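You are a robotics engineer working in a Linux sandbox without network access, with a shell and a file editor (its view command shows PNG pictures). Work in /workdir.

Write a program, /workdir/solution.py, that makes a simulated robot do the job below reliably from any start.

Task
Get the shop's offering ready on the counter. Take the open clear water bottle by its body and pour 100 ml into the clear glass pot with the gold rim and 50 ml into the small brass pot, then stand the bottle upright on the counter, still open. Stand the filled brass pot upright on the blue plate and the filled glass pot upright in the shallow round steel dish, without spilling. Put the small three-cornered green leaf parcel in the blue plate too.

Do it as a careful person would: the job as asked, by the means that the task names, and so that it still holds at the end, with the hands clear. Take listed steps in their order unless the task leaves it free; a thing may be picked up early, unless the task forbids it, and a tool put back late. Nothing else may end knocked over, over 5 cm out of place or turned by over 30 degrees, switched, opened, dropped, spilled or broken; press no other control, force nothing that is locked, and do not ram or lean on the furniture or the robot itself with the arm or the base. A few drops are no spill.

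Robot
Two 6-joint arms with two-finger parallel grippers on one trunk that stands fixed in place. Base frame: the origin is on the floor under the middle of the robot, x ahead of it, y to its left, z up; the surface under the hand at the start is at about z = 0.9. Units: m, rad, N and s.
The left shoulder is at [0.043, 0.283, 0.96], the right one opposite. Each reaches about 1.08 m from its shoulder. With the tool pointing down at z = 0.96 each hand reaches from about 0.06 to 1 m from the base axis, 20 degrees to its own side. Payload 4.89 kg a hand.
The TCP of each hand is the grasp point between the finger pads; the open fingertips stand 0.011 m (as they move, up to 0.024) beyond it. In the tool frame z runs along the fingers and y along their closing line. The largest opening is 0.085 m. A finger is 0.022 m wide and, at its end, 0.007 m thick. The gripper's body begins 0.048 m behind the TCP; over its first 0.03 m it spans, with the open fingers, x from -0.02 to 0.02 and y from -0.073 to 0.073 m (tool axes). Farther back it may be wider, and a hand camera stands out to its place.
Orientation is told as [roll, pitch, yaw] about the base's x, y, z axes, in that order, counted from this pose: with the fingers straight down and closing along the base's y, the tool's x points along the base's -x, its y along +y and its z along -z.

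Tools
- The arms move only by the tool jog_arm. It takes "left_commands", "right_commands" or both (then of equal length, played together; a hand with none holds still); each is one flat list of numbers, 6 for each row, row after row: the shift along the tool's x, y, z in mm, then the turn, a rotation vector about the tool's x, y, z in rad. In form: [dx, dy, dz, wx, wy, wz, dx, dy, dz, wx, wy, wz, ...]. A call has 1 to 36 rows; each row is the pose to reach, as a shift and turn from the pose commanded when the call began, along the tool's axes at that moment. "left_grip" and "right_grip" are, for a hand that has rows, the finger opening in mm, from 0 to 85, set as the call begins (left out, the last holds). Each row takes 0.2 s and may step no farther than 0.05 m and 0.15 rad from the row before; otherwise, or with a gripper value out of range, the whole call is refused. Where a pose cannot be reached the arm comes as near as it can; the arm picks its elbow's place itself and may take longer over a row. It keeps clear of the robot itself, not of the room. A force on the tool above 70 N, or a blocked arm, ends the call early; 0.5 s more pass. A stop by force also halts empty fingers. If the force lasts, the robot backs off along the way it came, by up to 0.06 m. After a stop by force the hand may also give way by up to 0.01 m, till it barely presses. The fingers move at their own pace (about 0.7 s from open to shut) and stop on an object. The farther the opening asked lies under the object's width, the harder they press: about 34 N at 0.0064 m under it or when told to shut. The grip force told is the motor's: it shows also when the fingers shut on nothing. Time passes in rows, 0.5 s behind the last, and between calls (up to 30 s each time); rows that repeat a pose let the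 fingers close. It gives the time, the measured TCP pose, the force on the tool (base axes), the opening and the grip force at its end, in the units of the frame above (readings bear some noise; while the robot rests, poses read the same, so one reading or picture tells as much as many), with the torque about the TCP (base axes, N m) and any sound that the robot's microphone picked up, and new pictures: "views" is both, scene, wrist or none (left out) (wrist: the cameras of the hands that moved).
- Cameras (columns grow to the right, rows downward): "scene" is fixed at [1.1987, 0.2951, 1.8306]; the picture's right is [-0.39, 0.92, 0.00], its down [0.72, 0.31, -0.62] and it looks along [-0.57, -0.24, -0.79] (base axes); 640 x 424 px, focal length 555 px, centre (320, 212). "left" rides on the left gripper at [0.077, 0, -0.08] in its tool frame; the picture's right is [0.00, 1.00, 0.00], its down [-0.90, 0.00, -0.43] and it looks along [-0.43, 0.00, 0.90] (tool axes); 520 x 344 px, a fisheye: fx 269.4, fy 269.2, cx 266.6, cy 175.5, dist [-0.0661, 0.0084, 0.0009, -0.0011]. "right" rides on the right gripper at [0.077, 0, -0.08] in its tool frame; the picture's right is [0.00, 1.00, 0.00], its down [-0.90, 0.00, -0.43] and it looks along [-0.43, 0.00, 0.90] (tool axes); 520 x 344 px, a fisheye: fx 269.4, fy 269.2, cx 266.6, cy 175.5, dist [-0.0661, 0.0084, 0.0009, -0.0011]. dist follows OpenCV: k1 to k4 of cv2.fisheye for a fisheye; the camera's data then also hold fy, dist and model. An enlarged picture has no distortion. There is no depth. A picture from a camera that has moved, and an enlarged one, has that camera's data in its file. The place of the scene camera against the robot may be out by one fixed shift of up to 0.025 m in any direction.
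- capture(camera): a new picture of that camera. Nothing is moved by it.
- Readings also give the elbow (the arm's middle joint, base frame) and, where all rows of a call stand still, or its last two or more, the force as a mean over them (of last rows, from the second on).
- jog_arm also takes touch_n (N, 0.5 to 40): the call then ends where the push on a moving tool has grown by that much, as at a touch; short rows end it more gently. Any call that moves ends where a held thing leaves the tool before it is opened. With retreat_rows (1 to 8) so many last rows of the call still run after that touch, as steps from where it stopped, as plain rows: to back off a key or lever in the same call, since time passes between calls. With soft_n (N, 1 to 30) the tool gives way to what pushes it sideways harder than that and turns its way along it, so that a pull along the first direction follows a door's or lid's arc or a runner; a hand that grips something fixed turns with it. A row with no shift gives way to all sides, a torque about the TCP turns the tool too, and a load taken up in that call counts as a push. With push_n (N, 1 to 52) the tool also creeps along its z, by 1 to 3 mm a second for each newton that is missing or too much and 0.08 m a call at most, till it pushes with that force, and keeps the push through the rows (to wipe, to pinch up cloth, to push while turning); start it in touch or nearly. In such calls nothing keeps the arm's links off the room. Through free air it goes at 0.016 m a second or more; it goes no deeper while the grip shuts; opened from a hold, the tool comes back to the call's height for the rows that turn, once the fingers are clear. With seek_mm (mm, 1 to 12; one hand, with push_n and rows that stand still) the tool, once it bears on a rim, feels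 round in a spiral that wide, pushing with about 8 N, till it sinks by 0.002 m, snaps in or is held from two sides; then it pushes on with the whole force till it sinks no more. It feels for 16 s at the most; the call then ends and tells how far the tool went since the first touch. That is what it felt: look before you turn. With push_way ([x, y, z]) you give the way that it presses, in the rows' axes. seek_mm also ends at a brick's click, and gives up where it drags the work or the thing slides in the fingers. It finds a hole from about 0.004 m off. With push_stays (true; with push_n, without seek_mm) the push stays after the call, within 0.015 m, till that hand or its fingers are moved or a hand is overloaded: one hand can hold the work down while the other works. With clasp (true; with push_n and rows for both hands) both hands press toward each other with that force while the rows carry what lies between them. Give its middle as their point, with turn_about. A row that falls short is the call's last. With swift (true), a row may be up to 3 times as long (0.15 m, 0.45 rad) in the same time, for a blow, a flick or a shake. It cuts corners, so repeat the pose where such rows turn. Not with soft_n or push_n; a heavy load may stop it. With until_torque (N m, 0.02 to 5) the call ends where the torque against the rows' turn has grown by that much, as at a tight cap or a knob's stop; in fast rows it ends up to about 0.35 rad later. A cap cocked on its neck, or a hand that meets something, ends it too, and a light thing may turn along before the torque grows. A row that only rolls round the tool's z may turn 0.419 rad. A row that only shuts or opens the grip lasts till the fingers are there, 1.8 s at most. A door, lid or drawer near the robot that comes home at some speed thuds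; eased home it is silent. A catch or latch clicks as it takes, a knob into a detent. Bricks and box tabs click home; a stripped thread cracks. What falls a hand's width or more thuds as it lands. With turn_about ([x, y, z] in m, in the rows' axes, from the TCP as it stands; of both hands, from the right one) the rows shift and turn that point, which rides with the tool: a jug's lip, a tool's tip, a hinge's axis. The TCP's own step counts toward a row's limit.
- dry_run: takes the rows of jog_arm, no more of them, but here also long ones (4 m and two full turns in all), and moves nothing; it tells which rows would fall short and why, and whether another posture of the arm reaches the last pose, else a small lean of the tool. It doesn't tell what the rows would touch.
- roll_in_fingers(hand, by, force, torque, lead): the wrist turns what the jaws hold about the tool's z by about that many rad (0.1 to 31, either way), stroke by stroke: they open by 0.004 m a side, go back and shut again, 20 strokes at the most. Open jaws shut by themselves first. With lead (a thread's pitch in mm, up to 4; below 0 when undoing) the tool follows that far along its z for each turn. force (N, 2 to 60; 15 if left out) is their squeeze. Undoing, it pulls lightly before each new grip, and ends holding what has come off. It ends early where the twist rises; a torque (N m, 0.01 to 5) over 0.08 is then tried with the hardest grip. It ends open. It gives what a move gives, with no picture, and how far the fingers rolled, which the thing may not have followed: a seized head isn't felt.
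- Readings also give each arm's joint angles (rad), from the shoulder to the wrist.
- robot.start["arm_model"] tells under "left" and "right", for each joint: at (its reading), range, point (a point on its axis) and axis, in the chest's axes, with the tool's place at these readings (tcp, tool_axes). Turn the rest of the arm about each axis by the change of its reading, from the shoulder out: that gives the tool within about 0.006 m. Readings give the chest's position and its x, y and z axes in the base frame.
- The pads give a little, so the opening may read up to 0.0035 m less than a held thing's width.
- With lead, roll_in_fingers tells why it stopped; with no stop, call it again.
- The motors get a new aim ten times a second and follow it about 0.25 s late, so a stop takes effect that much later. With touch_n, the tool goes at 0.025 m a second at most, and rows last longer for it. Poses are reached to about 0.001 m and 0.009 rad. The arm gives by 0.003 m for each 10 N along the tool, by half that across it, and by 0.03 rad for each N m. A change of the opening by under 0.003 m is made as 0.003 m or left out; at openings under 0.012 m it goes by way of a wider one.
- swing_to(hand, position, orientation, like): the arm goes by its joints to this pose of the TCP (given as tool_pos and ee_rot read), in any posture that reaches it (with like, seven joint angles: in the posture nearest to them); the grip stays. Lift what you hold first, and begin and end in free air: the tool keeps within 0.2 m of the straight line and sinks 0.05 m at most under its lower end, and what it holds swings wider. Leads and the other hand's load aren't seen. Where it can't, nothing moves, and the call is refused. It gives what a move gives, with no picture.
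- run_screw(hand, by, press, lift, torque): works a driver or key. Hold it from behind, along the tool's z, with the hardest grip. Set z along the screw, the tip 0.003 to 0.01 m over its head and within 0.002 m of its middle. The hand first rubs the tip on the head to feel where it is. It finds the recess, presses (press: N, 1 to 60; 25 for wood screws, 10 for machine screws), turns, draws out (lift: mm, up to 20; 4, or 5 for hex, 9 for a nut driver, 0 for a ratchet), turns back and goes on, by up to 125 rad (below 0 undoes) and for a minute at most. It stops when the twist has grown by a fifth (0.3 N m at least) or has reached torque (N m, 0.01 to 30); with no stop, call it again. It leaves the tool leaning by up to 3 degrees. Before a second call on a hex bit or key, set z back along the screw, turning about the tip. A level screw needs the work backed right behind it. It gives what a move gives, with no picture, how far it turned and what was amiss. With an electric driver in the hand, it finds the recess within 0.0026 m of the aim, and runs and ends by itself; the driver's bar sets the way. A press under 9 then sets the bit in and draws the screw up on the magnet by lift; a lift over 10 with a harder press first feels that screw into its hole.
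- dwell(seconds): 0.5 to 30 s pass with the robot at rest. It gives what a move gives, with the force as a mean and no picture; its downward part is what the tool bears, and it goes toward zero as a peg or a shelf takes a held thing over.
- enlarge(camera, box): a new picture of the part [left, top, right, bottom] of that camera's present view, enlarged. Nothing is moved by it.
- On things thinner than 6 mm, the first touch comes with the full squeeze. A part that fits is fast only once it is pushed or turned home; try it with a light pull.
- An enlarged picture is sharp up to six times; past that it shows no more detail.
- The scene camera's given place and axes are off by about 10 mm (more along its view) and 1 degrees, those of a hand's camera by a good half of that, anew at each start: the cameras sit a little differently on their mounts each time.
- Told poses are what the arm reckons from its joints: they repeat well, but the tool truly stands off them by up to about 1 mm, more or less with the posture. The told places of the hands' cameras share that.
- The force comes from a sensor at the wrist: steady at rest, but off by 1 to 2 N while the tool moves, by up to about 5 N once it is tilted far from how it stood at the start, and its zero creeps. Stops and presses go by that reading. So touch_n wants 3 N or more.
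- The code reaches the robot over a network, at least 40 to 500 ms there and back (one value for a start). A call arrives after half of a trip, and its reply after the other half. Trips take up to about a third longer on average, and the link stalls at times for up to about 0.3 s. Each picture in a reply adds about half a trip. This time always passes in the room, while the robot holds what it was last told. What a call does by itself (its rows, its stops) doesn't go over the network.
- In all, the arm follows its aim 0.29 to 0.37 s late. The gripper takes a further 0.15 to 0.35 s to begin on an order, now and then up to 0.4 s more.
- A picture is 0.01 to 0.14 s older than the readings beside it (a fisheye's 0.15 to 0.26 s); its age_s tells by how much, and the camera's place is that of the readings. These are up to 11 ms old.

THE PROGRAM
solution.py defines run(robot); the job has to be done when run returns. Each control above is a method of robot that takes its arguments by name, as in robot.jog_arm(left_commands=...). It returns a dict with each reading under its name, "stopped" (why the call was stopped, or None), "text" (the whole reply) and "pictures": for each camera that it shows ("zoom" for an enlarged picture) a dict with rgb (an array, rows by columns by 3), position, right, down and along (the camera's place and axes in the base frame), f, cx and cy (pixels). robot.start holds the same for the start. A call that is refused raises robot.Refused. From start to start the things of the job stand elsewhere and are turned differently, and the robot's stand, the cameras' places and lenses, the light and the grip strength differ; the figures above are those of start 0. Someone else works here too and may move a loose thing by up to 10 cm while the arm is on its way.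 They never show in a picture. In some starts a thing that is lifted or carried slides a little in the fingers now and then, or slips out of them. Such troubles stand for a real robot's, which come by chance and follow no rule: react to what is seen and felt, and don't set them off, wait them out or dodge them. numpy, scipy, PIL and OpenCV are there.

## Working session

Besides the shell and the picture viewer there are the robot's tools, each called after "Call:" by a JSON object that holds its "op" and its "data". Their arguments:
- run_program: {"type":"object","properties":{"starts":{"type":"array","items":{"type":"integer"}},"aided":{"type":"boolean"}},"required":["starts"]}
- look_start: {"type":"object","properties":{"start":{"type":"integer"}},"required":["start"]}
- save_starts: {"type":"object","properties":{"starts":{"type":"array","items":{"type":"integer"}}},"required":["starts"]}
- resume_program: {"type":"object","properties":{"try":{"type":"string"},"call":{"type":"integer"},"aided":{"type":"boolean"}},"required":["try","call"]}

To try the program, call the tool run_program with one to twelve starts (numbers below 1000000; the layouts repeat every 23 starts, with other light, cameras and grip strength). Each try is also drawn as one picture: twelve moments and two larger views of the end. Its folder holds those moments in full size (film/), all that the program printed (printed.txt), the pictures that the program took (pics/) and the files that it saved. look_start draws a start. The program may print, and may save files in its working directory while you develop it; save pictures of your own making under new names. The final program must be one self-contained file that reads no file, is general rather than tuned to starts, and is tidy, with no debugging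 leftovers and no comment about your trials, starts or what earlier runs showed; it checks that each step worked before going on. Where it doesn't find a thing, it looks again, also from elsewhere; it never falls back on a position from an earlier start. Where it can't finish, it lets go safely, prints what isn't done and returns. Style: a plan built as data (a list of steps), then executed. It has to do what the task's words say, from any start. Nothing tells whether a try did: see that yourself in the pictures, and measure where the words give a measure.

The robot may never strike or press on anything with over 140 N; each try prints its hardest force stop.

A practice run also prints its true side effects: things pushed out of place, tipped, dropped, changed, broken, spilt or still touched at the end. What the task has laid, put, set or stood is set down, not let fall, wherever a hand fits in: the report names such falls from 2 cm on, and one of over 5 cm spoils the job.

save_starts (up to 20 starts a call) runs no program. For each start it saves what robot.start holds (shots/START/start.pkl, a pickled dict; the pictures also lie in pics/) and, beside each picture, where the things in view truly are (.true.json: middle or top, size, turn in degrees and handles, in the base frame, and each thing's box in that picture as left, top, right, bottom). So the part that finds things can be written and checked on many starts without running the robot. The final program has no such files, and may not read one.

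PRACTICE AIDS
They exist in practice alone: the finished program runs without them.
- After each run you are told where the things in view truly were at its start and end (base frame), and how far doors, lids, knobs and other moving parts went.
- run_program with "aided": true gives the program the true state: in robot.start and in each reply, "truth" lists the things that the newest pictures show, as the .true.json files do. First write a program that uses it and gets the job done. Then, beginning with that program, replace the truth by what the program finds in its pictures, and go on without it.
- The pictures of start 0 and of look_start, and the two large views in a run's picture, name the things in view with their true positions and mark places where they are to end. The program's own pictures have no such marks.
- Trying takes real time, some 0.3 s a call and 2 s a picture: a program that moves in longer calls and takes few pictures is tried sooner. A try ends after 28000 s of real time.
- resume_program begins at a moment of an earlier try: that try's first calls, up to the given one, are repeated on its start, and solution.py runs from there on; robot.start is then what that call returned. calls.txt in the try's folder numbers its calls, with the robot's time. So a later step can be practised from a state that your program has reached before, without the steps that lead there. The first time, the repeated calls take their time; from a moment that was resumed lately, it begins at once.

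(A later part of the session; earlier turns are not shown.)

```bash
cd /workdir && cat src/h_job.py
```

```text
# ---------------------------------------------------------------------------------------------
# The job
# ---------------------------------------------------------------------------------------------

MEASURES = {"glass pot": 100.0, "brass pot": 50.0}
VESSELS = {"brass pot": "plate", "glass pot": "dish", "parcel": "plate"}
SHORTFALL = 2.5         # ml; a pour that is shorter than this is topped up
STILL = 0.005           # a thing that is seen this close to its place has not been moved
MOST_SLIDE = 0.006      # a pot that has slid farther in the fingers is taken anew
RIM_GAP = 0.016         # under a load that crosses a rim; it may slide a little on the way
USUAL_FILL = 500.0      # ml; where the water level is first looked for

# The left hand's poses for finding the things: x, y, z, bearing and dip; the right hand mirrors them.
SURVEY = [(0.53, 0.24, 1.34, 0.0, np.pi / 2), (0.60, 0.42, 1.29, -1.5, 1.4),
          (0.45, 0.50, 1.30, 0.0, np.pi / 2), (0.62, 0.16, 1.32, 0.8, np.pi / 2)]


class Job:
    """The steps of the job. Each can be run again after a trouble, and checks its own result."""

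    def __init__(self, robot):
        self.link = Link(robot)
        self.hands = {side: Hand(self.link, side) for side in SIDES}
        self.eyes = Eyes(self.link, self.hands)
        self.planner = Planner(self.hands, self.eyes)
        self.places = self.eyes.places
        self.volume = USUAL_FILL
        self.first_volume = None
        self.poured = dict.fromkeys(MEASURES, 0.0)
        self.fallen = set()

    # Moving and looking

    def holder(self, name):
        return next((hand for hand in self.hands.values() if hand.held == name), None)

    def go(self, hand, goal, *onward):
        """Take a hand to a pose, and straight onward; if the other is in the way, it makes room."""
        if hand.pose.gap(goal)[0] < 0.01 and hand.pose.gap(goal)[1] < 0.05:
            return hand.move(goal, *onward)
        corners = self.planner.route(hand, goal)
        other = self.planner.other(hand)
        if corners is None and not other.held:
            other.move(*self.planner.route(other, rest_pose(other.side)) or [])
            corners = self.planner.route(hand, goal)
        if corners is None:
            raise Trouble(f"there is no free way for the {hand.side} hand")
        hand.move(*corners, *onward)

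    def rest(self, hand):
        self.go(hand, rest_pose(hand.side))

    def watch(self, hand, sights, avoid, dip=0.4):
        """Put a free hand where its camera has these sights, clear of the spheres to avoid."""
        for pose in self.planner.lookout(hand, sights, avoid, dip):
            corners = self.planner.route(hand, pose)
            if corners:
                return hand.move(*corners)
        self.rest(hand)

    def observe(self, hand, target, on_bottle):
        """Turn a free hand's camera on one target."""
        sights = [(target, self.eyes.blockers(on_bottle, but=hand))]
        self.watch(hand, sights, self.planner.other(hand).spheres(), 0.5 if on_bottle else 0.9)

    def find(self, name):
        """See where a thing is now: at its place, round about, from elsewhere, or anywhere."""
        eyes = self.eyes
        if eyes.look(name) or not eyes.search([name]):
            return
        free = [hand for hand in self.hands.values() if not hand.held]
        for hand in sorted(free, key=lambda hand: -hand.pose.p[2]):
            self.observe(hand, mark_target(name, self.places[name]), name == "bottle")
            if eyes.look(name) or not eyes.search([name]) or not eyes.search([name], WORK_AREA):
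                return
        raise Trouble(f"the {name} is not to be found")

    def stayed(self, name, hand, within=STILL):
        """Look at a thing; tells whether it and the hand are still as they were planned for."""
        place, tool = self.places[name], hand.pose
        self.find(name)
        distance, angle = place.gap(self.places[name])
        return distance < within and angle < 0.15 and tool.gap(hand.pose)[0] < STILL

    def glance(self, start, goal):
        """Look again at the things along a way, as far as they are in plain view."""
        for name, place in list(self.places.items()):
            near = segment_gap(place.p, start * [1, 1, 0] + place.p[2] * UP,
                               goal * [1, 1, 0] + place.p[2] * UP) < 0.2 + KINDS[name].radius
            if (near and self.eyes.cameras_for(mark_target(name, place), name == "bottle", 0.6)
                    and not self.eyes.look(name, most=1)):
                self.eyes.search([name])

    # Taking and letting go

    def choose(self, options, what):
        cost, choice = min(options, key=lambda option: option[0])
        if cost >= NO_WAY:
            raise Trouble(f"no way was found to {what}")
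        return choice

    def seize(self, hand, name, hold):
        """Shut the fingers on a thing and lift it a little."""
        hand.grip(0.0)
        if not hand.grips(name):
            raise Trouble(f"the fingers did not get the {name}")
        hand.held, hand.hold, hand.origin = name, hold, self.places[name]
        self.eyes.forget(name)
        hand.move(self.carrying(hand, hand.load.at_height(hand.origin.p[2])))
        if not hand.grips(name):
            raise Slip(f"the {name} has slipped out of the fingers")

    def carrying(self, hand, place):
        """The tool's pose with its load just above a place."""
        return place.shifted(GRIPS[hand.held].carry * UP) @ hand.hold.inverse()

    def land(self, hand, place):
        """Lower the load by touch onto a place below it; gives how far it has slid down."""
        depth = hand.load.p[2] - place.p[2]
        if not hand.lower(depth + 0.015, depth - 0.008) or not hand.grips(hand.held):
            raise Trouble(f"the {hand.held} did not come to stand")
        slide = hand.load.p[2] - place.p[2]
        hand.hold = hand.pose.inverse() @ hand.load.at_height(place.p[2])
        return slide

    def let_go(self, hand):
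        name, landed = hand.held, hand.load
        hand.grip(GRIPS[name].opening)
        hand.held = None
        self.eyes.forget(name, landed)
        self.draw_back(hand)

    def set_down(self, hand, place):
        self.go(hand, self.carrying(hand, place))
        if hand.held == "bottle":
            self.eyes.check_hold(hand)
            hand.move(self.carrying(hand, place))
        self.land(hand, place)
        self.let_go(hand)

    def draw_back(self, hand):
        """Take the open fingers away from what stands between them."""
        tool = hand.pose
        ahead = tool.R @ UP
        shift = 0.07 * UP if ahead[2] < -0.8 else -BOTTLE_APPROACH * unit(ahead * [1, 1, 0])
        hand.move(tool.shifted(shift))

    def recover(self):
        """After a trouble: note what has been lost, put down all but the bottle, free the hands."""
        for hand in self.hands.values():
            if hand.held and not hand.grips(hand.held):
                self.eyes.forget(hand.held, standing(hand.load.at_height(COUNTER_Z).p))
                self.fallen.add(hand.held)
                hand.held = None
            if hand.held in VESSELS:
                self.set_down(hand, hand.origin)
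            elif not hand.held and hand.pose.p[2] < COUNTER_Z + 0.14:
                hand.grip(hand.opening + 0.02)
                self.draw_back(hand)

    def give_up(self):
        """Set down what is held and take the hands away."""
        self.recover()
        if self.holder("bottle"):
            self.stand_bottle()
        for hand in self.hands.values():
            self.rest(hand)

    # The bottle

    def read_level(self):
        """Find the standing bottle; gives the millilitres in it, or None."""
        self.find("bottle")
        bottle, doubt = self.places["bottle"], 120.0 if self.first_volume else 250.0
        volume = self.eyes.volume(bottle, self.volume, doubt)
        if volume is None:
            hand = self.hands["left" if bottle.p[1] > 0 else "right"]
            self.observe(hand, shore_target(bottle, self.volume), on_bottle=True)
            volume = self.eyes.volume(bottle, self.volume, doubt)
        return volume

    def take_bottle(self):
        """Take the bottle with the hand that is best placed for the pours still to do."""
        planner = self.planner
        volume = self.read_level()
        if volume is None:
            raise Trouble("the water level is not to be seen")
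        self.volume, self.first_volume = volume, self.first_volume or volume
        due = {pot: MEASURES[pot] - self.poured[pot] for pot in MEASURES}
        due = [(pot, amount) for pot, amount in due.items() if amount > SHORTFALL]
        options = []
        for hand in self.hands.values():
            costs = [planner.stance(hand, BOTTLE_HOLD, pot, self.volume, amount)[0] for pot, amount in due]
            options.append((planner.bottle_grasp(hand)[0] + costs[0] + min(sum(costs[1:]), 8), hand))
        hand = self.choose(options, "pour")
        self.rest(planner.other(hand))
        hand.grip(OPEN)
        for _ in range(4):
            bearing = self.choose([planner.bottle_grasp(hand)], "take the bottle")
            grasp = standing(self.places["bottle"].p, bearing) @ BOTTLE_HOLD.inverse()
            self.go(hand, grasp.shifted(-BOTTLE_APPROACH * heading(bearing)))
            if self.stayed("bottle", hand):
                hand.move(standing(self.places["bottle"].p, bearing) @ BOTTLE_HOLD.inverse())
                self.seize(hand, "bottle", BOTTLE_HOLD)
                return hand
        raise Trouble("the bottle does not stay in its place")

    def gauge(self, hand, bottle):
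        """Hold the bottle at an upright pose; gives the millilitres in it, or None."""
        hand.move(bottle @ hand.hold.inverse())
        error = self.eyes.check_hold(hand)
        hand.move(bottle @ hand.hold.inverse())
        return self.eyes.volume(hand.load, self.volume, 70.0) if error < 0.0012 else None

    def rim(self, pot):
        return self.places[pot].p + KINDS[pot].height * UP

    def face(self, hand, pot, amount):
        """Bring the upright bottle before a pot, with the other hand's camera on both."""
        other = self.planner.other(hand)
        for _ in range(4):
            self.find(pot)
            self.glance(hand.pose.p, self.places[pot].p)
            cost, stance = self.planner.stance(hand, hand.hold, pot, self.volume, amount)
            if cost >= NO_WAY:
                self.stand_bottle()
                raise Trouble(f"the {hand.side} hand cannot pour into the {pot}")
            brim = brim_tilt(self.volume)
            bottles = [stance.bottle(self.rim(pot), tilt) for tilt in np.linspace(0, brim + 0.1, 9)]
            tools = [bottle @ hand.hold.inverse() for bottle in bottles]
            upright, tilted = (hand.spheres([tools[i]], loaded=False) for i in (0, -1))
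            sights = [(neck_target(bottles[0]), upright),
                      (shore_target(bottles[0], self.volume - amount / 2), upright),
                      (neck_target(bottles[-1]), tilted),
                      (mark_target(pot, self.places[pot]), hand.spheres([tools[-1]]))]
            self.watch(other, sights, hand.spheres(sampled([hand.pose, tools[0]])[::4] + tools))
            if self.stayed(pot, hand):
                self.go(hand, tools[0])
                if not hand.can_follow(tools):
                    raise Trouble(f"the {hand.side} arm cannot tilt the bottle there")
                if self.stayed(pot, hand):
                    return stance
        raise Trouble(f"the {pot} does not stay in its place")

    def tilt(self, hand, stance, rim, goal):
        """Turn the bottle along a stance, from its present tilt to another."""
        start = hand.tilt
        tilts = start + (goal - start) * np.r_[eased(int(abs(goal - start) / 0.065) + 2), 1.0]
        hand.follow([stance.bottle(rim, tilt) @ hand.hold.inverse() for tilt in tilts])

    def aim(self, hand, stance, pot, rim, tilt):
        """With the lip above the pot, see the two again and set it right."""
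        for _ in range(4):
            self.eyes.check_hold(hand)
            if not self.eyes.look(pot, most=1) or length(self.rim(pot) - rim) > 0.006:
                raise Trouble(f"the {pot} is no longer under the bottle")
            goal = stance.bottle(rim, tilt)
            miss = length(goal.apply(LIP) - hand.load.apply(LIP))
            hand.move(goal @ hand.hold.inverse())
            if miss < 0.004:
                return
        raise Trouble("the bottle keeps sliding in the fingers")

    def meter_out(self, hand, stance, rim, meter, wanted):
        """Tilt, hold still and weigh until the wanted amount is about to be reached; tilt back."""
        link = self.link

        def play(tilts, still=0):
            """Go through tilts after some rows at rest; gives the time at which they began."""
            poses = [stance.bottle(rim, tilt) @ hand.hold.inverse() for tilt in tilts]
            stopped = hand.play([hand.pose] * still + poses)
            if stopped:
                raise Trouble(stopped)
            return link.time - SETTLE_SECONDS - len(tilts) * ROW_SECONDS

        hand.weigh()
        meter.begin(link.time, hand.tilt)
        delays, turned = [], -np.inf
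        for _ in range(60):
            before, force = link.time, hand.weigh()
            delays.append(link.time - before - WEIGH_SECONDS)
            delay = np.median(delays)
            meter.weigh(link.time - WEIGH_SECONDS / 2, hand.tilt, force)
            left = meter.seconds_left(link.time + delay, wanted)
            if left >= FORESIGHT and link.time - turned > BLIND_SECONDS:
                tilt = meter.next_tilt(link.time + delay, wanted)
                if tilt > meter.tilt + LEAST_TURN:
                    meter.turn(play([(meter.tilt + tilt) / 2, tilt]), hand.tilt)
                    turned = link.time
                    left = meter.seconds_left(link.time + delay, wanted)
            if left < WEIGH_SECONDS + delay + ROW_SECONDS:
                break
        back = meter.tilt - BACK_STEP * np.array([1, 2, 2.5, 2.5, 2.5])
        meter.stop(play(back, still=round(min(left, 2.0) / ROW_SECONDS)))

    def pour(self, pot):
        """Pour a pot's measure; the water level in the bottle tells whether it is complete."""
        hand = self.holder("bottle")
        if hand and np.any(np.greater(hand.hold.gap(BOTTLE_HOLD), (0.045, 0.2))):
            self.stand_bottle()
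        hand = self.holder("bottle") or self.take_bottle()
        earlier = self.poured[pot]
        wanted = MEASURES[pot] - earlier
        stance = self.face(hand, pot, wanted)
        rim = self.rim(pot)
        upright = stance.bottle(rim, 0.0)
        before = self.gauge(hand, upright)
        full = before or self.volume
        meter = Meter(full)
        for _ in range(6):
            ready = brim_tilt(np.mean(meter.volume)) - 0.06
            try:
                self.tilt(hand, stance, rim, ready)
                self.aim(hand, stance, pot, rim, ready)
                self.meter_out(hand, stance, rim, meter, meter.dose(wanted))
            finally:
                self.poured[pot] = earlier + np.mean(meter.poured)
                self.volume = full - np.mean(meter.poured)
                if hand.grips("bottle"):
                    self.tilt(hand, stance, rim, 0.0)
            after = self.gauge(hand, upright)
            if before and after:
                meter.gauge(before - after)
            self.poured[pot] = earlier + np.mean(meter.poured)
            self.volume = full - np.mean(meter.poured)
            if self.poured[pot] > MEASURES[pot] - SHORTFALL:
                return
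        raise Trouble(f"the {pot} holds only {self.poured[pot]:.0f} ml")

    def stand_bottle(self):
        hand = self.holder("bottle")
        if hand:
            self.glance(hand.pose.p, hand.origin.p)
            ways = [(self.places[name].p, self.places[vessel].p) for name, vessel in VESSELS.items()]
            spot = self.choose([self.planner.bottle_spot(hand, ways)], "stand the bottle")
            self.rest(self.planner.other(hand))
            self.set_down(hand, spot)
        self.find("bottle")

    def take_stock(self):
        """Tell what has been poured, and what the standing bottle has lost in all."""
        print("Poured: " + ", ".join(f"{self.poured[pot]:.0f} ml into the {pot}" for pot in MEASURES))
        volume = self.read_level()
        if volume:
            print(f"The bottle holds {self.first_volume - volume:.0f} ml less than before")

    # The pots and the parcel

    def take(self, name):
        """Take a thing from above, with the hand that is best placed to bring it to its vessel."""
        planner = self.planner
        for _ in range(4):
            options = []
            for hand in self.hands.values():
                cost, hold = planner.top_grasp(hand, name)
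                options.append((cost + planner.seat(hand, name, hold, VESSELS[name])[0], (hand, hold)))
            hand, hold = self.choose(options, f"take the {name}")
            self.rest(planner.other(hand))
            self.go(hand, (self.places[name] @ hold.inverse()).shifted(HOVER * UP))
            hand.grip(GRIPS[name].opening)
            if self.stayed(name, hand):
                grasp = self.places[name] @ hold.inverse()
                hand.move(grasp.shifted(HOVER * UP))
                if hand.lower(HOVER) and hand.pose.p[2] > grasp.p[2] + 0.004:
                    raise Trouble(f"the fingers met something above the {name}")
                self.seize(hand, name, hold)
                return hand
        raise Trouble(f"the {name} does not stay in its place")

    def seat(self, hand):
        name = hand.held
        return self.choose([self.planner.seat(hand, name, hand.hold, VESSELS[name])],
                           f"set the {name} down")

    def bring(self, hand):
        """Carry a load low to the side of its vessel; tells whether it may go on from there.

        A pot is stood down there, to feel whether it has slid and to keep it safe meanwhile.
        """
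        name, vessel = hand.held, VESSELS[hand.held]
        self.glance(hand.load.p, self.places[vessel].p)
        gate = self.planner.gate(hand, vessel, self.seat(hand).R)
        if gate is None:
            return True
        self.go(hand, self.carrying(hand, gate))
        hand.origin = gate
        if name not in MEASURES:
            self.find(vessel)
            return True
        slide = self.land(hand, gate)
        return self.stayed(vessel, hand, 0.02) and slide < MOST_SLIDE

    def lift_in(self, hand):
        """Lift a load over the rim of its vessel and stand it inside."""
        vessel = VESSELS[hand.held]
        for _ in range(3):
            seat = self.seat(hand)
            above = seat.at_height(COUNTER_Z + KINDS[vessel].height + RIM_GAP)
            self.go(hand, above @ hand.hold.inverse(), self.carrying(hand, seat))
            hold = hand.hold
            self.land(hand, seat)
            if self.stayed(vessel, hand, 0.01):
                return
            hand.hold = hold
        raise Trouble(f"the {vessel} does not stay in its place")

    def is_put(self, name):
        vessel = VESSELS[name]
        self.find(name)
        self.find(vessel)
        return self.planner.lies_in(name, vessel, 0.02 if vessel == "dish" else 0.07)

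    def put(self, name):
        """Get a thing into its vessel. If it has slid on the way, it is taken anew."""
        for _ in range(4):
            if self.is_put(name):
                return
            hand = self.take(name)
            if self.bring(hand):
                self.lift_in(hand)
            self.let_go(hand)
        raise Trouble(f"the {name} is not in the {VESSELS[name]}")

    # First and last

    def survey(self):
        """Find all the things from above; seeing them from several sides calibrates the cameras."""
        for hand in self.hands.values():
            hand.move(hand.pose.at_height(SURVEY[0][2]))
        for index, (x, y, z, bearing, dip) in enumerate(SURVEY):
            for side, sign in SIDES.items():
                self.go(self.hands[side], Pose(np.array([x, sign * y, z]), tool_axes(sign * bearing, dip)))
            unseen = [name for name in KINDS if name not in self.places or not self.eyes.look(name, most=3)]
            if unseen:
                self.eyes.search(unseen, WORK_AREA)
            missing = [name for name in KINDS if name not in self.places and name != "cap"]
            if index and not missing:
                self.eyes.tolerance = 0.004
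                return self.planner.mark_counter()
        raise Trouble("not found: " + ", ".join(missing))

    def finish(self):
        """Take the hands away and see that everything is still as it should be."""
        for name in VESSELS:
            for hand in self.hands.values():
                if not hand.held:
                    self.rest(hand)
            self.put(name)
        self.find("bottle")
        for hand in self.hands.values():
            self.rest(hand)


Step = namedtuple("Step", "title action arguments", defaults=[()])
PLAN = [
    Step("find the things", Job.survey),
    Step("pour 100 ml into the glass pot", Job.pour, ["glass pot"]),
    Step("pour 50 ml into the brass pot", Job.pour, ["brass pot"]),
    Step("stand the bottle on the counter", Job.stand_bottle),
    Step("measure what is left in the bottle", Job.take_stock),
    Step("stand the brass pot on the plate", Job.put, ["brass pot"]),
    Step("stand the glass pot in the dish", Job.put, ["glass pot"]),
    Step("put the parcel in the plate", Job.put, ["parcel"]),
    Step("clear the hands and check the offering", Job.finish),
]
ATTEMPTS = 9


def carry_out(job, step):
    """Run a step, and again after each trouble; tells whether it worked."""
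    job.planner.whim = 0.0
    for attempt in range(ATTEMPTS):
        try:
            if attempt:
                job.recover()
            step.action(job, *step.arguments)
            return True
        except Trouble as trouble:
            print(f"{step.title}: {trouble}")
            if not isinstance(trouble, Slip):
                job.planner.whim = min(job.planner.whim + 1.0, 3.0)
    return False


def run(robot):
    job = Job(robot)
    for index, step in enumerate(PLAN):
        if not carry_out(job, step):
            carry_out(job, Step("let go", Job.give_up))
            print("Not done: " + "; ".join(later.title for later in PLAN[index:]))
            return
    print("Done")
    for name in sorted(job.fallen - {"parcel"}):
        print(f"The {name} slipped out of the fingers on the way and may have lost water")
```

```bash
cd /workdir && cat x_debug.py && cat t41.py && cat t20.py
```

```text
# ---- development wrapper (not part of the final program) ----
import pickle, traceback, time as _time
TRUE = {'water bottle':'bottle','glass pot':'glass pot','brass pot':'brass pot','blue plate':'plate','parts dish':'dish','leaf parcel':'parcel','bottle cap':'cap'}
LOG = []; JOB = []; LINES = []
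def say(*a):
    LINES.append(f"{JOB[0].link.time:6.1f} " + ' '.join(str(x) for x in a))
def truth(name):
    for t in JOB[0].link.readings.get('truth') or []:
        if TRUE.get(t['name']) == name: return t
def wrap(cls, name, after):
    f = getattr(cls, name)
    def g(self, *a, **k):
        r = f(self, *a, **k); after(self, r, *a, **k); return r
    setattr(cls, name, g)
def _call(self, r, control, **a):
    LOG.append(('call', control, a, dict(r)))
    if control == 'dry_run' and 'every row' not in r['text']: say('DRY', r['text'][:230].replace('\n', ' | '))
    elif r.get('stopped') and 'touch_n' not in a: say('STOP', r['stopped'])
wrap(Link, 'call', _call)
_detect = detect; FIT = []
def detect(picture, name, near, reach):
    fit = _detect(picture, name, near, reach); FIT[:] = [picture, fit]; return fit
def _sight(self, r, camera, name, place, **k):
    picture, fit = FIT
    say('  see', name, camera, f'q{fit.quality:.2f}', (1e3 * ((r.place if r else fit.pose).p - place)).round().astype(int), ('' if r.quality >= KINDS[name].least_quality else 'GLIMPSE') if r else 'REJECT', f'#{sum(e[0]=="call" for e in LOG)}')
    LOG.append(('sight', name, camera, fit.quality, r is not None, tuple(fit.pose), tuple(picture.mounts[camera])))
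wrap(Eyes, 'sight', _sight)
wrap(Eyes, 'look', lambda s, r, name, *a, **k: r or a or say('UNSEEN', name))
wrap(Job, 'land', lambda s, r, hand, place: say('LANDED', hand.held, f'slide {1e3*r:.1f}'))
wrap(Job, 'stayed', lambda s, r, name, *a: r or say('MOVED', name, s.places[name].p.round(3)))
def _record(self, r, name, *a):
    t = truth(name)
    if t and name != 'parcel': say('  at', name, 'err', np.round(1e3 * (self.places[name].p[:2] - t['centre'][:2]), 1))
wrap(Eyes, 'record', _record)
wrap(Eyes, 'search', lambda s, r, names, area=None: say('SEARCH', names, 'missing', r))
def _hold(self, r, hand):
    LOG.append(('hold', tuple(hand.hold))); d = BOTTLE_HOLD.inverse() @ hand.hold; t = truth('bottle'); b = hand.pose @ hand.hold
    say('  hold turn', np.degrees(turn_vector(d.R))[1].round(2), 'ring', (1e3 * (d.apply([0, 0, .267]) - [0, 0, .267])).round(1), 'w', hand.opening, f'sd {1e3*r:.1f}', *(('err', (1e3 * (b.apply([0, 0, .1415]) - t['centre'])).round(1), round(np.degrees(np.arccos(min(1, b.R[2, 2]))), 1), t['tilt']) if t else ()))
wrap(Eyes, 'check_hold', _hold)
_ring = match_ring
def match_ring(picture, guesses):
    r = _ring(picture, guesses); say('  ring', picture.camera, round(r[1], 2), r[0].round(4), f'#{sum(e[0]=="call" for e in LOG)}'); return r
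_level = water_level
def water_level(picture, bottle, levels):
    r = _level(picture, bottle, levels); say('  level', picture.camera, np.round(r, 4), round(upright_volume(r[0]), 1), f'#{sum(e[0]=="call" for e in LOG)}'); LOG.append(('level', picture.camera, r, tuple(bottle), tuple(picture.mounts[picture.camera]))); return r
wrap(Eyes, 'volume', lambda s, r, *a: (say('VOLUME', r), LOG.append(('volume', r))))
wrap(Meter, 'begin', lambda s, r, t, tilt: (LOG.append(('meter', (float(s.volume.mean()), tilt, t))), say(f'  begin {np.degrees(tilt):.2f} poured {s.poured.mean():.1f}')))
def _state(s): return f'poured {s.poured.mean():.1f}+-{s.poured.std():.1f} excess {s.volume.mean()-tilted_volume(s.tilt,0.):.0f}+-{s.volume.std():.0f}'
wrap(Meter, 'weigh', lambda s, r, t, tilt, f: (LOG.append(('weigh', t, f)), say(f'  weigh {f:.2f} {np.degrees(tilt):.2f}', _state(s))))
wrap(Meter, 'turn', lambda s, r, t, tilt: len(s.poured) > 500 and (LOG.append(('turn', t, .4, tilt)), say(f'  turn {np.degrees(tilt):.2f}', _state(s))))
wrap(Meter, 'stop', lambda s, r, t: len(s.poured) > 500 and (LOG.append(('turn', t, .2, s.tilt)), say('  DOSE', _state(s))))
wrap(Meter, 'gauge', lambda s, r, p: say(f'  GAUGE {p:.1f} ->', _state(s)))
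wrap(Job, 'face', lambda s, r, hand, pot, amount: say('STANCE', hand.side, pot, np.degrees(r[:2]).round(0), r.rise))
wrap(Job, 'seize', lambda s, r, hand, name, hold: say('SEIZED', hand.side, name, hand.opening, hand.reading('grip_force')))
wrap(Hand, 'lower', lambda s, r, *a: say('  lower', r, s.pose.p.round(4)))
wrap(Planner, 'route', lambda s, r, hand, goal, **k: say('  route', hand.side, goal.p.round(2), r and (len(r), round(max(c.p[2] for c in r), 3))))
wrap(Job, '__init__', lambda s, r, robot: JOB.append(s))
_carry = carry_out
def carry_out(job, step):
    say('STEP', step.title); r = _carry(job, step); say('POURED', job.poured) if 'pour' in step.title else 0
    return r and step.title != globals().get('LAST')
_print = print
def print(*a): say('PRINT', *a); _print(*a)
_run = run
def run(robot):
    t0 = _time.time(), _time.process_time()
    try: _run(robot); say('REAL', round(_time.time() - t0[0]), 'CPU', round(_time.process_time() - t0[1]), 'PICS', sum(bool(e[0] == 'call' and e[3].get('pictures')) for e in LOG))
    except Exception: say(traceback.format_exc()); _print('CRASH', traceback.format_exc()[-400:])
    for e in LOG:
        if e[0] == 'call' and e[3].get('pictures'):
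            e[3]['pictures'] = {c: {**d, 'rgb': cv2.imencode('.jpg', np.asarray(d['rgb'])[..., ::-1], [1, 96, cv2.IMWRITE_JPEG_SAMPLING_FACTOR, cv2.IMWRITE_JPEG_SAMPLING_FACTOR_444])[1]} for c, d in e[3]['pictures'].items()}
    open('log.txt', 'w').write('\n'.join(LINES) + '\n'); pickle.dump(LOG, open('log.pkl', 'wb'))
# flow law against the level alone (no weights): offsets per dose, and how well one dose foretells the next
from t19 import *
eps=[e for e in getall(sys.argv[1:]) if e['before']-e['after']>-5 and e['after']>150]; runs=sorted({e['run'] for e in eps})
def res(x):
    return np.r_[[(sim(ep,x[3]+x[4]*(ep['before']-450)/100+x[5+runs.index(ep['run'])]+x[5+len(runs)+k],x[0],2,x[1],x[2])[1]-ep['before']+ep['after'])/1.7 for k,ep in enumerate(eps)],x[5:5+len(runs)]/7,x[5+len(runs):]/3,(x[1]-.5)/.2,(x[2]-.6)/.2]
x0=np.r_[15,.5,.6,0,0,np.zeros(len(runs)+len(eps))]
S=np.zeros((len(res(x0)),len(x0))); S[:,:5]=1; S[np.arange(len(eps),len(S)-2),np.arange(5,len(x0))]=1
for k,ep in enumerate(eps): S[k,5+runs.index(ep['run'])]=S[k,5+len(runs)+k]=1
r=least_squares(res,x0,jac_sparsity=S,x_scale=np.r_[1,.1,.1,[3]*(len(x0)-3)],max_nfev=30,loss='soft_l1',f_scale=2); J=r.jac.toarray()
print('rate,lag,lagback,off,slope',r.x[:5].round(2),np.sqrt(np.diag(np.linalg.inv(J.T@J)))[:5].round(2),'cost',r.cost,len(eps))
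for run in runs:
    o=[]
    for ep in eps:
        if ep['run']==run:
            d=ep['before']-ep['after']; f=lambda off:sim(ep,r.x[3]+r.x[4]*(ep['before']-450)/100+off,r.x[0],2,r.x[1],r.x[2])[1]-d
            o.append(f'{d:.0f}:{brentq(f,-80,80):+.0f}' if f(-80)*f(80)<0 else f'{d:.0f}:?')
    print(run,' '.join(o))
# offline test of the meter on a model pour
import sys,time
from sol import *
import sol
class Sim:
    def __init__(s,V,rng):
        s.rng=rng; s.V=V; s.out=0; s.time=0; s.T=[-1.]; s.A=[0.]; s.off=rng.normal(0,8); s.rate=14.3*(1+rng.normal(0,.12)); s.lag=rng.uniform(.4,.8)
        s.trip=rng.uniform(.04,.5); s.zero=0; s.creep=rng.choice([1.1,1.5,3.]); s.hold=standing([0,0,0]); s.link=s; s.jit=0; s.maxq=0; s.ag=np.linspace(.8,2,300); s.b=tilted_volume(s.ag,0.); s.f=tilted_volume(s.ag,.005); s.calls=0
    def adv(s,d):
        n=max(1,int(d/.03)); o=[]
        for k in range(n):
            s.time+=d/n; a=np.interp(s.time-s.lag,s.T,s.A); b=np.interp(a,s.ag,s.b); f=np.interp(a,s.ag,s.f)
            q=s.rate*(max(s.V+s.off+s.jit-b,0)/(f-b))**2; s.maxq=max(q,s.maxq); s.V-=q*d/n; s.out+=q*d/n; s.zero+=s.rng.normal(0,s.creep*np.sqrt(d/n)); o.append(s.out+s.zero)
        return np.mean(o)
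    def net(s): s.adv(s.trip*(1+s.rng.exponential(.2))+.05+(s.rng.random()<.03)*.3); s.calls+=1
    @property
    def tilt(s): return s.A[-1]
    @property
    def pose(s): return Pose(np.zeros(3),turn(s.tilt*Y))
    def weigh(s): s.net(); return (s.adv(.5)+s.rng.normal(0,s.creep))*ML_WEIGHT
    def play(s,poses):
        s.net(); s.T.append(s.time); s.A.append(s.A[-1]); e=s.rng.normal(0,.003); a0=s.A[-1]
        for k,p in enumerate(poses):
            a=np.arccos(p.R[2,2]); s.T.append(s.time+.2*(k+1)); s.A.append(a+e*(abs(a-a0)>1e-4))
        s.adv(.2*len(poses)+.5); s.zero=s.rng.normal(0,20)
def trial(seed,want):
    rng=np.random.default_rng(seed); V=rng.uniform(400,620)-(100 if want==50 else 0); s=Sim(V,rng); m=Meter(V); st=Stance(0,np.pi/2,0); e0=rng.normal(0,1.2)
    for k in range(6):
        s.T+=[s.time,s.time+.01]; s.A+=[0,brim_tilt(np.mean(m.volume))-.06]; s.jit=rng.normal(0,3); s.adv(3)
        Job.meter_out(s,s,st,np.array([0,0,1.]),m,m.dose(want))
        s.adv(1); first=s.out if k==0 else first; m.gauge(s.out+e0+rng.normal(0,1.2))
        if np.mean(m.poured)>want-SHORTFALL: break
    return s.out-want,k,s.maxq,s.calls,np.mean(m.poured)-s.out,first
if __name__=='__main__':
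    from multiprocessing import Pool
    for want in (100,50):
        r=np.array(Pool().starmap(trial,[(i,want) for i in range(120)]))
        print(want,'err mean',r[:,0].mean().round(1),'sd',r[:,0].std().round(1),'range',r[:,0].min().round(1),r[:,0].max().round(1),'topups',np.bincount(r[:,1].astype(int)),'maxq',r[:,2].mean().round(),r[:,2].max().round(),'calls',r[:,3].mean().round(),'first',r[:,5].mean().round(1),r[:,5].std().round(1),'est sd',r[:,4].std().round(1))
```

```bash
cd /workdir && cat src/a_head.py src/b_things.py src/d_arms.py
```

```text
"""Get the shop's offering ready: pour two measures of water and arrange the pots and the parcel.

The things are found by fitting their outlines in enlarged pictures, which also calibrates the
cameras. Arm poses are chosen with a sphere model of the robot. A pour is metered by the loss of
weight while the tilted bottle stands still, and checked against the water level in the bottle.
"""
from collections import namedtuple
from copy import copy
from dataclasses import dataclass, field, replace
from functools import cached_property
from itertools import product

import cv2
import numpy as np
from scipy.ndimage import gaussian_filter1d, map_coordinates, maximum_filter
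from scipy.optimize import brentq, least_squares
from scipy.spatial.transform import Rotation

# ---------------------------------------------------------------------------------------------
# Geometry
# ---------------------------------------------------------------------------------------------

X, Y, UP = np.eye(3)
TOOL_DOWN = np.diag([-1.0, 1.0, -1.0])
COUNTER_Z = 0.9


def turn(vector):
    """Rotation matrix of a rotation vector."""
    return cv2.Rodrigues(np.asarray(vector, float))[0]


def turn_vector(matrix):
    return Rotation.from_matrix(matrix).as_rotvec()


def heading(angle):
    """Level unit vector(s) at an azimuth."""
    return np.stack([np.cos(angle), np.sin(angle), np.zeros_like(angle)], -1)


def azimuth(vector):
    return float(np.arctan2(vector[1], vector[0]))


def wrapped(angle):
    return (angle + np.pi) % (2 * np.pi) - np.pi


def length(vectors):
    return np.linalg.norm(vectors, axis=-1)


def unit(vectors):
    return vectors / np.maximum(length(vectors), 1e-12)[..., None]


def ramp(values, zero, one):
    """0 at `zero`, 1 at `one`, clipped outside."""
    return np.clip((values - zero) / (one - zero), 0.0, 1.0)


def eased(count):
    """Shares of a way, in `count` steps that start and end gently."""
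    shares = np.arange(1, count + 1) / count
    return shares ** 2 * (3 - 2 * shares)


def circle(radius, height, count=48):
    return radius * heading(np.arange(count) * 2 * np.pi / count) + height * UP


class Pose(namedtuple("Pose", "p R")):
    """A position and an orientation; `a @ b` chains poses."""

    def __matmul__(self, other):
        return Pose(self.p + self.R @ other.p, self.R @ other.R)

    def inverse(self):
        return Pose(-self.R.T @ self.p, self.R.T)

    def apply(self, points):
        return np.asarray(points) @ self.R.T + self.p

    def shifted(self, shift):
        return Pose(self.p + shift, self.R)

    def at_height(self, z):
        return self.shifted((z - self.p[2]) * UP)

    def gap(self, other):
        """Distance and angle to another pose."""
        cosine = (np.trace(self.R.T @ other.R) - 1) / 2
        return length(other.p - self.p), np.arccos(np.clip(cosine, -1, 1))

    def toward(self, other, shares):
        spin = turn_vector(self.R.T @ other.R)
        return [Pose(self.p + s * (other.p - self.p), self.R @ turn(s * spin)) for s in shares]


def standing(position, yaw=0.0):
    return Pose(np.array(position, float), turn(yaw * UP))


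def tool_axes(bearing, dip=np.pi / 2):
    """The tool points along `bearing`, `dip` below level, with its camera underneath."""
    return turn(bearing * UP) @ turn((dip - np.pi / 2) * Y) @ TOOL_DOWN


# ---------------------------------------------------------------------------------------------
# The things
# ---------------------------------------------------------------------------------------------


def lathe(*profile):
    return np.concatenate([circle(radius, height) for radius, height in profile])


@dataclass
class Kind:
    """Size and looks of a thing. Its frame has the origin under its middle, z up."""
    radius: float               # of the upright cylinder that holds it
    height: float
    mark: tuple                 # radius and height of the level circle by which it is known
    tint: tuple = None          # hue, hue tolerance (degrees) and least saturation
    band: float = 0.0           # half the thickness, if the mark is a thin ring
    hull: np.ndarray = None     # points that span the outline of a solid thing
    creases: tuple = None       # radii and heights of the circular edges of a thing without a tint
    range_error: float = 0.02   # relative error of the distance told by its apparent size
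    least_quality: float = 0.6  # share of the outline that has to be seen
    round: bool = True

    @property
    def middle(self):
        return self.mark[1] * UP


PARCEL = np.array([[-0.0556, 0.0191, 0.0], [0.0367, 0.0191, 0.0], [0.0, -0.0219, 0.0],
                   [-0.0562, 0.0219, 0.0175], [0.0365, 0.0219, 0.0143], [-0.0002, -0.0101, 0.0195]])
KINDS = {
    "bottle": Kind(0.034, 0.283, (0.0141, 0.267), (232, 16, 0.35), band=0.0017, range_error=0.01),
    "glass pot": Kind(0.043, 0.069, (0.0309, 0.0665), (42, 12, 0.4), band=0.003, range_error=0.005),
    "brass pot": Kind(0.029, 0.060, (0.0289, 0.0588), (36, 16, 0.45), least_quality=0.5, hull=lathe(
        (0.0166, 0.0), (0.0253, 0.0116), (0.0283, 0.0226), (0.0289, 0.0588))),
    "plate": Kind(0.110, 0.027, (0.1101, 0.0255), (206, 16, 0.3), hull=lathe((0.1101, 0.0255)),
                  range_error=0.003, least_quality=0.45),
    "dish": Kind(0.063, 0.023, (0.0605, 0.0215), range_error=1.0, least_quality=0.52, creases=(
        (0.05, 0.0025), (0.0582, 0.022), (0.0605, 0.0215), (0.0625, 0.0205))),
    "parcel": Kind(0.055, 0.020, (0.02, 0.012), (106, 33, 0.2), hull=PARCEL, range_error=1.0,
                   round=False),
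    "cap": Kind(0.016, 0.016, (0.016, 0.016), (232, 16, 0.45),
                hull=lathe((0.016, 0.0), (0.016, 0.016))),
}

# How a thing is held: the height of the TCP above its foot, the opening before, the widths between
# which it is in the fingers, and the gap under it on its way, which is small so that a thing that
# slips comes to no harm.
Grip = namedtuple("Grip", "height opening widths carry")
GRIPS = {
    "bottle": Grip(0.110, 0.085, (0.059, 0.071), 0.014),
    "glass pot": Grip(0.070, 0.085, (0.057, 0.071), 0.010),
    "brass pot": Grip(0.043, 0.078, (0.051, 0.064), 0.010),
    "parcel": Grip(0.025, 0.060, (0.010, 0.050), 0.019),
}
FLOOR_Z = COUNTER_Z + 0.004     # inside the plate and the dish
# ---------------------------------------------------------------------------------------------
# Arms
# ---------------------------------------------------------------------------------------------

SIDES = {"left": 1, "right": -1}
RIGHT_BASE = np.array([0.06, -0.42, 0.96])      # the left arm is the right one's mirror image
UPPER_ARM, FOREARM, WRIST_SIDE, WRIST_LINK, TOOL_LENGTH = 0.425, 0.392, 0.134, 0.1, 0.242
JOINT_LOW = np.array([-2.0, -1.2, 0.35, -1.0, 0.25, -2.9])
JOINT_HIGH = np.array([2.0, 1.8, 2.7, 4.6, 2.55, 2.9])
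MAST = np.array([-0.04, 0.0])
OPEN = 0.085
ROW_SECONDS, SETTLE_SECONDS, WEIGH_SECONDS = 0.2, 0.5, 0.5
MOST_ROWS = 35
PAD_SPHERES, ARM_SPHERES = 4, 25                # the first so many spheres of an arm's model
BOTTLE_SPHERES = np.array([                     # heights and radii
    (0.028, 0.037), (0.06, 0.035), (0.095, 0.035), (0.13, 0.035), (0.165, 0.035),
    (0.195, 0.034), (0.225, 0.027), (0.25, 0.018), (0.272, 0.016)])


class Trouble(Exception):
    """Something did not go as planned; the step that met it is tried again."""


class Slip(Trouble):
    """A load has left the fingers, which is no reason to plan differently."""


def arm_model(side, poses, opening=OPEN):
    """Joint angles (n, 6) and covering spheres (n, m, 4) for n tool poses; NaN if out of reach."""
    mirror = np.array([1.0, -SIDES[side], 1.0])
    p = np.array([pose.p for pose in poses]) * mirror
    R = np.array([pose.R for pose in poses]) * mirror[:, None] * mirror
    tool_x, tool_z = R[:, :, 0], R[:, :, 2]

    def dot(a, b):
        return np.sum(a * b, -1)

    wrist = p - TOOL_LENGTH * tool_z - RIGHT_BASE
    with np.errstate(invalid="ignore", divide="ignore"):
        pan = np.arctan2(wrist[:, 1], wrist[:, 0]) - np.arcsin(WRIST_SIDE / length(wrist[:, :2]))
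        out = heading(pan)
        aside = np.cross(UP, out)
        pitch = np.arctan2(-dot(tool_z, out), -tool_z[:, 2])
        link = np.cos(pitch)[:, None] * out - np.sin(pitch)[:, None] * UP
        forearm_end = wrist - WRIST_LINK * link - WRIST_SIDE * aside
        bend = np.arccos((dot(forearm_end, forearm_end) - UPPER_ARM ** 2 - FOREARM ** 2)
                         / (2 * UPPER_ARM * FOREARM))
    lift = (np.arctan2(dot(forearm_end, out), forearm_end[:, 2])
            - np.arctan2(FOREARM * np.sin(bend), UPPER_ARM + FOREARM * np.cos(bend)))
    # A tool that points backward has to get there by way of the wrist's tightest fold.
    fold = np.arccos(np.clip(dot(tool_z, aside), -1, 1))
    fold = np.where((pitch > 0) & (fold > np.pi / 2), np.arccos(-length(tool_z[:, :2]).clip(0, 1)),
                    fold)
    joints = np.stack([pan, lift, bend, lift + bend - pitch, fold,
                       np.arctan2(dot(tool_x, np.cross(link, tool_z)), -dot(tool_x, link))], -1)
    elbow = UPPER_ARM * (np.sin(lift)[:, None] * out + np.cos(lift)[:, None] * UP)
    links = [(wrist - share * WRIST_LINK * link, 0.052) for share in (0, 0.5, 1)]
    links += [(forearm_end + 0.06 * aside, 0.05)]
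    links += [(forearm_end + share * (elbow - forearm_end), 0.055) for share in np.arange(6) / 5]
    links += [(share * elbow + WRIST_SIDE * aside, 0.062) for share in (0.4, 0.7, 1)]
    gripper = gripper_spheres(opening)
    centres = np.concatenate([p[:, None] + gripper[:, :3] @ R.transpose(0, 2, 1),
                              np.stack([centre for centre, _ in links], 1) + RIGHT_BASE], 1)
    radii = np.r_[gripper[:, 3], [radius for _, radius in links]]
    return joints, with_radii(centres * mirror, radii)


def gripper_spheres(opening):
    """Spheres over the gripper and its camera, in the tool frame, from the finger pads back."""
    half = opening / 2
    fingers = [(0, side * y, z, radius) for y, z, radius in (
        (half + 0.003, 0.008, 0.011), (half + 0.005, -0.012, 0.012),
        (half + 0.012, -0.04, 0.02), (0.045, -0.07, 0.025)) for side in (1, -1)]
    return np.array(fingers + [(0.077, 0, -0.09, 0.028), (0, 0, -0.095, 0.04),
                               (0, 0, -0.14, 0.042), (0, 0, -0.19, 0.045)])


def with_radii(centres, radii):
    return np.concatenate([centres, np.broadcast_to(radii, centres.shape[:-1])[..., None]], -1)


def thing_spheres(name, pose):
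    kind = KINDS[name]
    if name == "bottle":
        centres, radii = BOTTLE_SPHERES[:, :1] * UP, BOTTLE_SPHERES[:, 1]
    elif name == "parcel":
        corners = kind.hull[:3]
        centres, radii = 0.01 * UP + 0.85 * np.r_[corners, -corners / 2, [[0, 0, 0]]], 0.01
    else:
        centres, radii = [kind.height / 2 * UP], 1.05 * kind.radius
    return with_radii(pose.apply(centres), radii)


def outside(*gaps):
    """Distance to a box or cylinder from the signed gaps to its faces."""
    gaps = np.stack(np.broadcast_arrays(*gaps))
    return np.linalg.norm(np.maximum(gaps, 0), axis=0) + np.minimum(gaps.max(0), 0)


def sphere_gaps(spheres, others):
    """Least gap from each of n sets of spheres to the other spheres."""
    others = others.reshape(-1, 4)
    gaps = length(spheres[:, :, None, :3] - others[:, :3]) - spheres[:, :, None, 3] - others[:, 3]
    return gaps.min((1, 2))


class Link:
    """The robot's controls, with the newest readings."""

    def __init__(self, robot):
        self.robot, self.readings = robot, robot.start

    def call(self, control, **arguments):
        try:
            reply = getattr(self.robot, control)(**arguments)
        except self.robot.Refused as refusal:
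            raise Trouble(f"{control} was refused: {refusal}") from refusal
        self.readings = {**self.readings, **reply}
        return reply

    @property
    def time(self):
        return float(self.readings["time"])


class Hand:
    """One arm with its gripper, and what it holds."""

    def __init__(self, link, side):
        self.link, self.side = link, side
        self.held = None            # name of the thing held
        self.hold = None            # its pose in the tool frame
        self.origin = None          # where it was taken from

    def reading(self, name):
        return np.array(self.link.readings[f"{self.side}_{name}"], float)

    @property
    def pose(self):
        axes = Rotation.from_euler("xyz", self.reading("ee_rot")).as_matrix() @ TOOL_DOWN
        return Pose(self.reading("tool_pos"), axes)

    @property
    def load(self):
        """The pose of the thing held."""
        return self.pose @ self.hold

    @property
    def tilt(self):
        """How far the thing held leans."""
        return float(np.arccos(np.clip(self.load.R[2, 2], -1, 1)))

    @property
    def opening(self):
        return float(self.reading("grip_width"))

    def rows(self, poses):
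        back = self.pose.inverse()
        steps = [back @ pose for pose in poses]
        flat = np.ravel([np.r_[1000 * step.p, turn_vector(step.R)] for step in steps])
        return {f"{self.side}_commands": flat.tolist()}

    def play(self, poses, **options):
        """Go through rows of poses; returns why the call was stopped, or None."""
        stopped = self.link.call("jog_arm", **self.rows(poses), **options)["stopped"]
        if stopped and "left the tool" in stopped:
            self.link.call("dwell", seconds=1.0)
            raise Slip(f"the {self.held} has slipped out of the fingers")
        return stopped

    def can_follow(self, poses):
        return "every row is in reach" in self.link.call("dry_run", **self.rows(poses))["text"]

    def follow(self, poses):
        """Go through rows of poses and check that the last one was reached."""
        stopped = self.play(poses)
        if stopped:
            raise Trouble(stopped)
        distance, angle = self.pose.gap(poses[-1])
        if distance > 0.008 or angle > 0.05:
            raise Trouble(f"the {self.side} hand fell short of its pose")

    def legs(self, start, goal):
        """A straight way as lists of rows that ease in and out, and more slowly with a load."""
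        distance, angle = start.gap(goal)
        joints, _ = arm_model(self.side, start.toward(goal, np.linspace(0, 1, 21)))
        sweep = 20 * np.abs(np.nan_to_num(wrapped(np.diff(joints, axis=0)))).max()
        way = max(distance, angle / 3, min(sweep / 8, angle))
        speed, acceleration = (0.16, 0.5) if self.held else (0.22, 1.0)
        seconds = max(1.5 * way / speed, np.sqrt(6 * way / acceleration))
        count = int(np.ceil(seconds / ROW_SECONDS))
        if count > MOST_ROWS:
            middle = start.toward(goal, [0.5])[0]
            return self.legs(start, middle) + self.legs(middle, goal)
        return [start.toward(goal, eased(count))] if way > 0.0005 else []

    def move(self, *corners):
        """Go straight from pose to pose, in as few calls as may be."""
        calls = []
        for start, goal in zip((self.pose, *corners), corners):
            for leg in self.legs(start, goal):
                if calls and len(calls[-1]) + len(leg) <= MOST_ROWS:
                    calls[-1] += leg
                else:
                    calls.append(leg)
        for poses in calls:
            self.follow(poses + poses[-1:])

    def lower(self, depth, free=0.0):
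        """Go down by `depth` at the most, gently after the `free` part; tells of a touch."""
        free = max(free, 0.0)
        depths = np.r_[np.arange(free, 0, -0.005)[::-1], np.arange(depth, free, -0.002)[::-1]]
        return self.play([self.pose.shifted(-down * UP) for down in depths], touch_n=3.5) is not None

    def grip(self, opening):
        self.link.call("jog_arm", **{f"{self.side}_commands": [0.0] * 24,
                                     f"{self.side}_grip": 1000 * min(opening, OPEN)})

    def weigh(self):
        """The upward force on the resting tool, as a mean over a short while."""
        self.link.call("dwell", seconds=WEIGH_SECONDS)
        return self.reading("mean force")[2]

    def grips(self, name):
        least, most = GRIPS[name].widths
        return least < self.opening < most

    def model(self, poses, opening=None, load=None):
        """Joints and spheres of the arm at tool poses, with a load: (name, pose in the tool)."""
        joints, spheres = arm_model(self.side, poses, opening or self.opening)
        name, hold = load or (self.held, self.hold)
        if name:
            carried = [thing_spheres(name, pose @ hold) for pose in poses]
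            spheres = np.concatenate([spheres, carried], 1)
        return joints, spheres

    def spheres(self, poses=None, loaded=True):
        spheres = self.model(poses or [self.pose])[1][:, :None if loaded else ARM_SPHERES]
        return spheres[np.isfinite(spheres).all(-1)]
```

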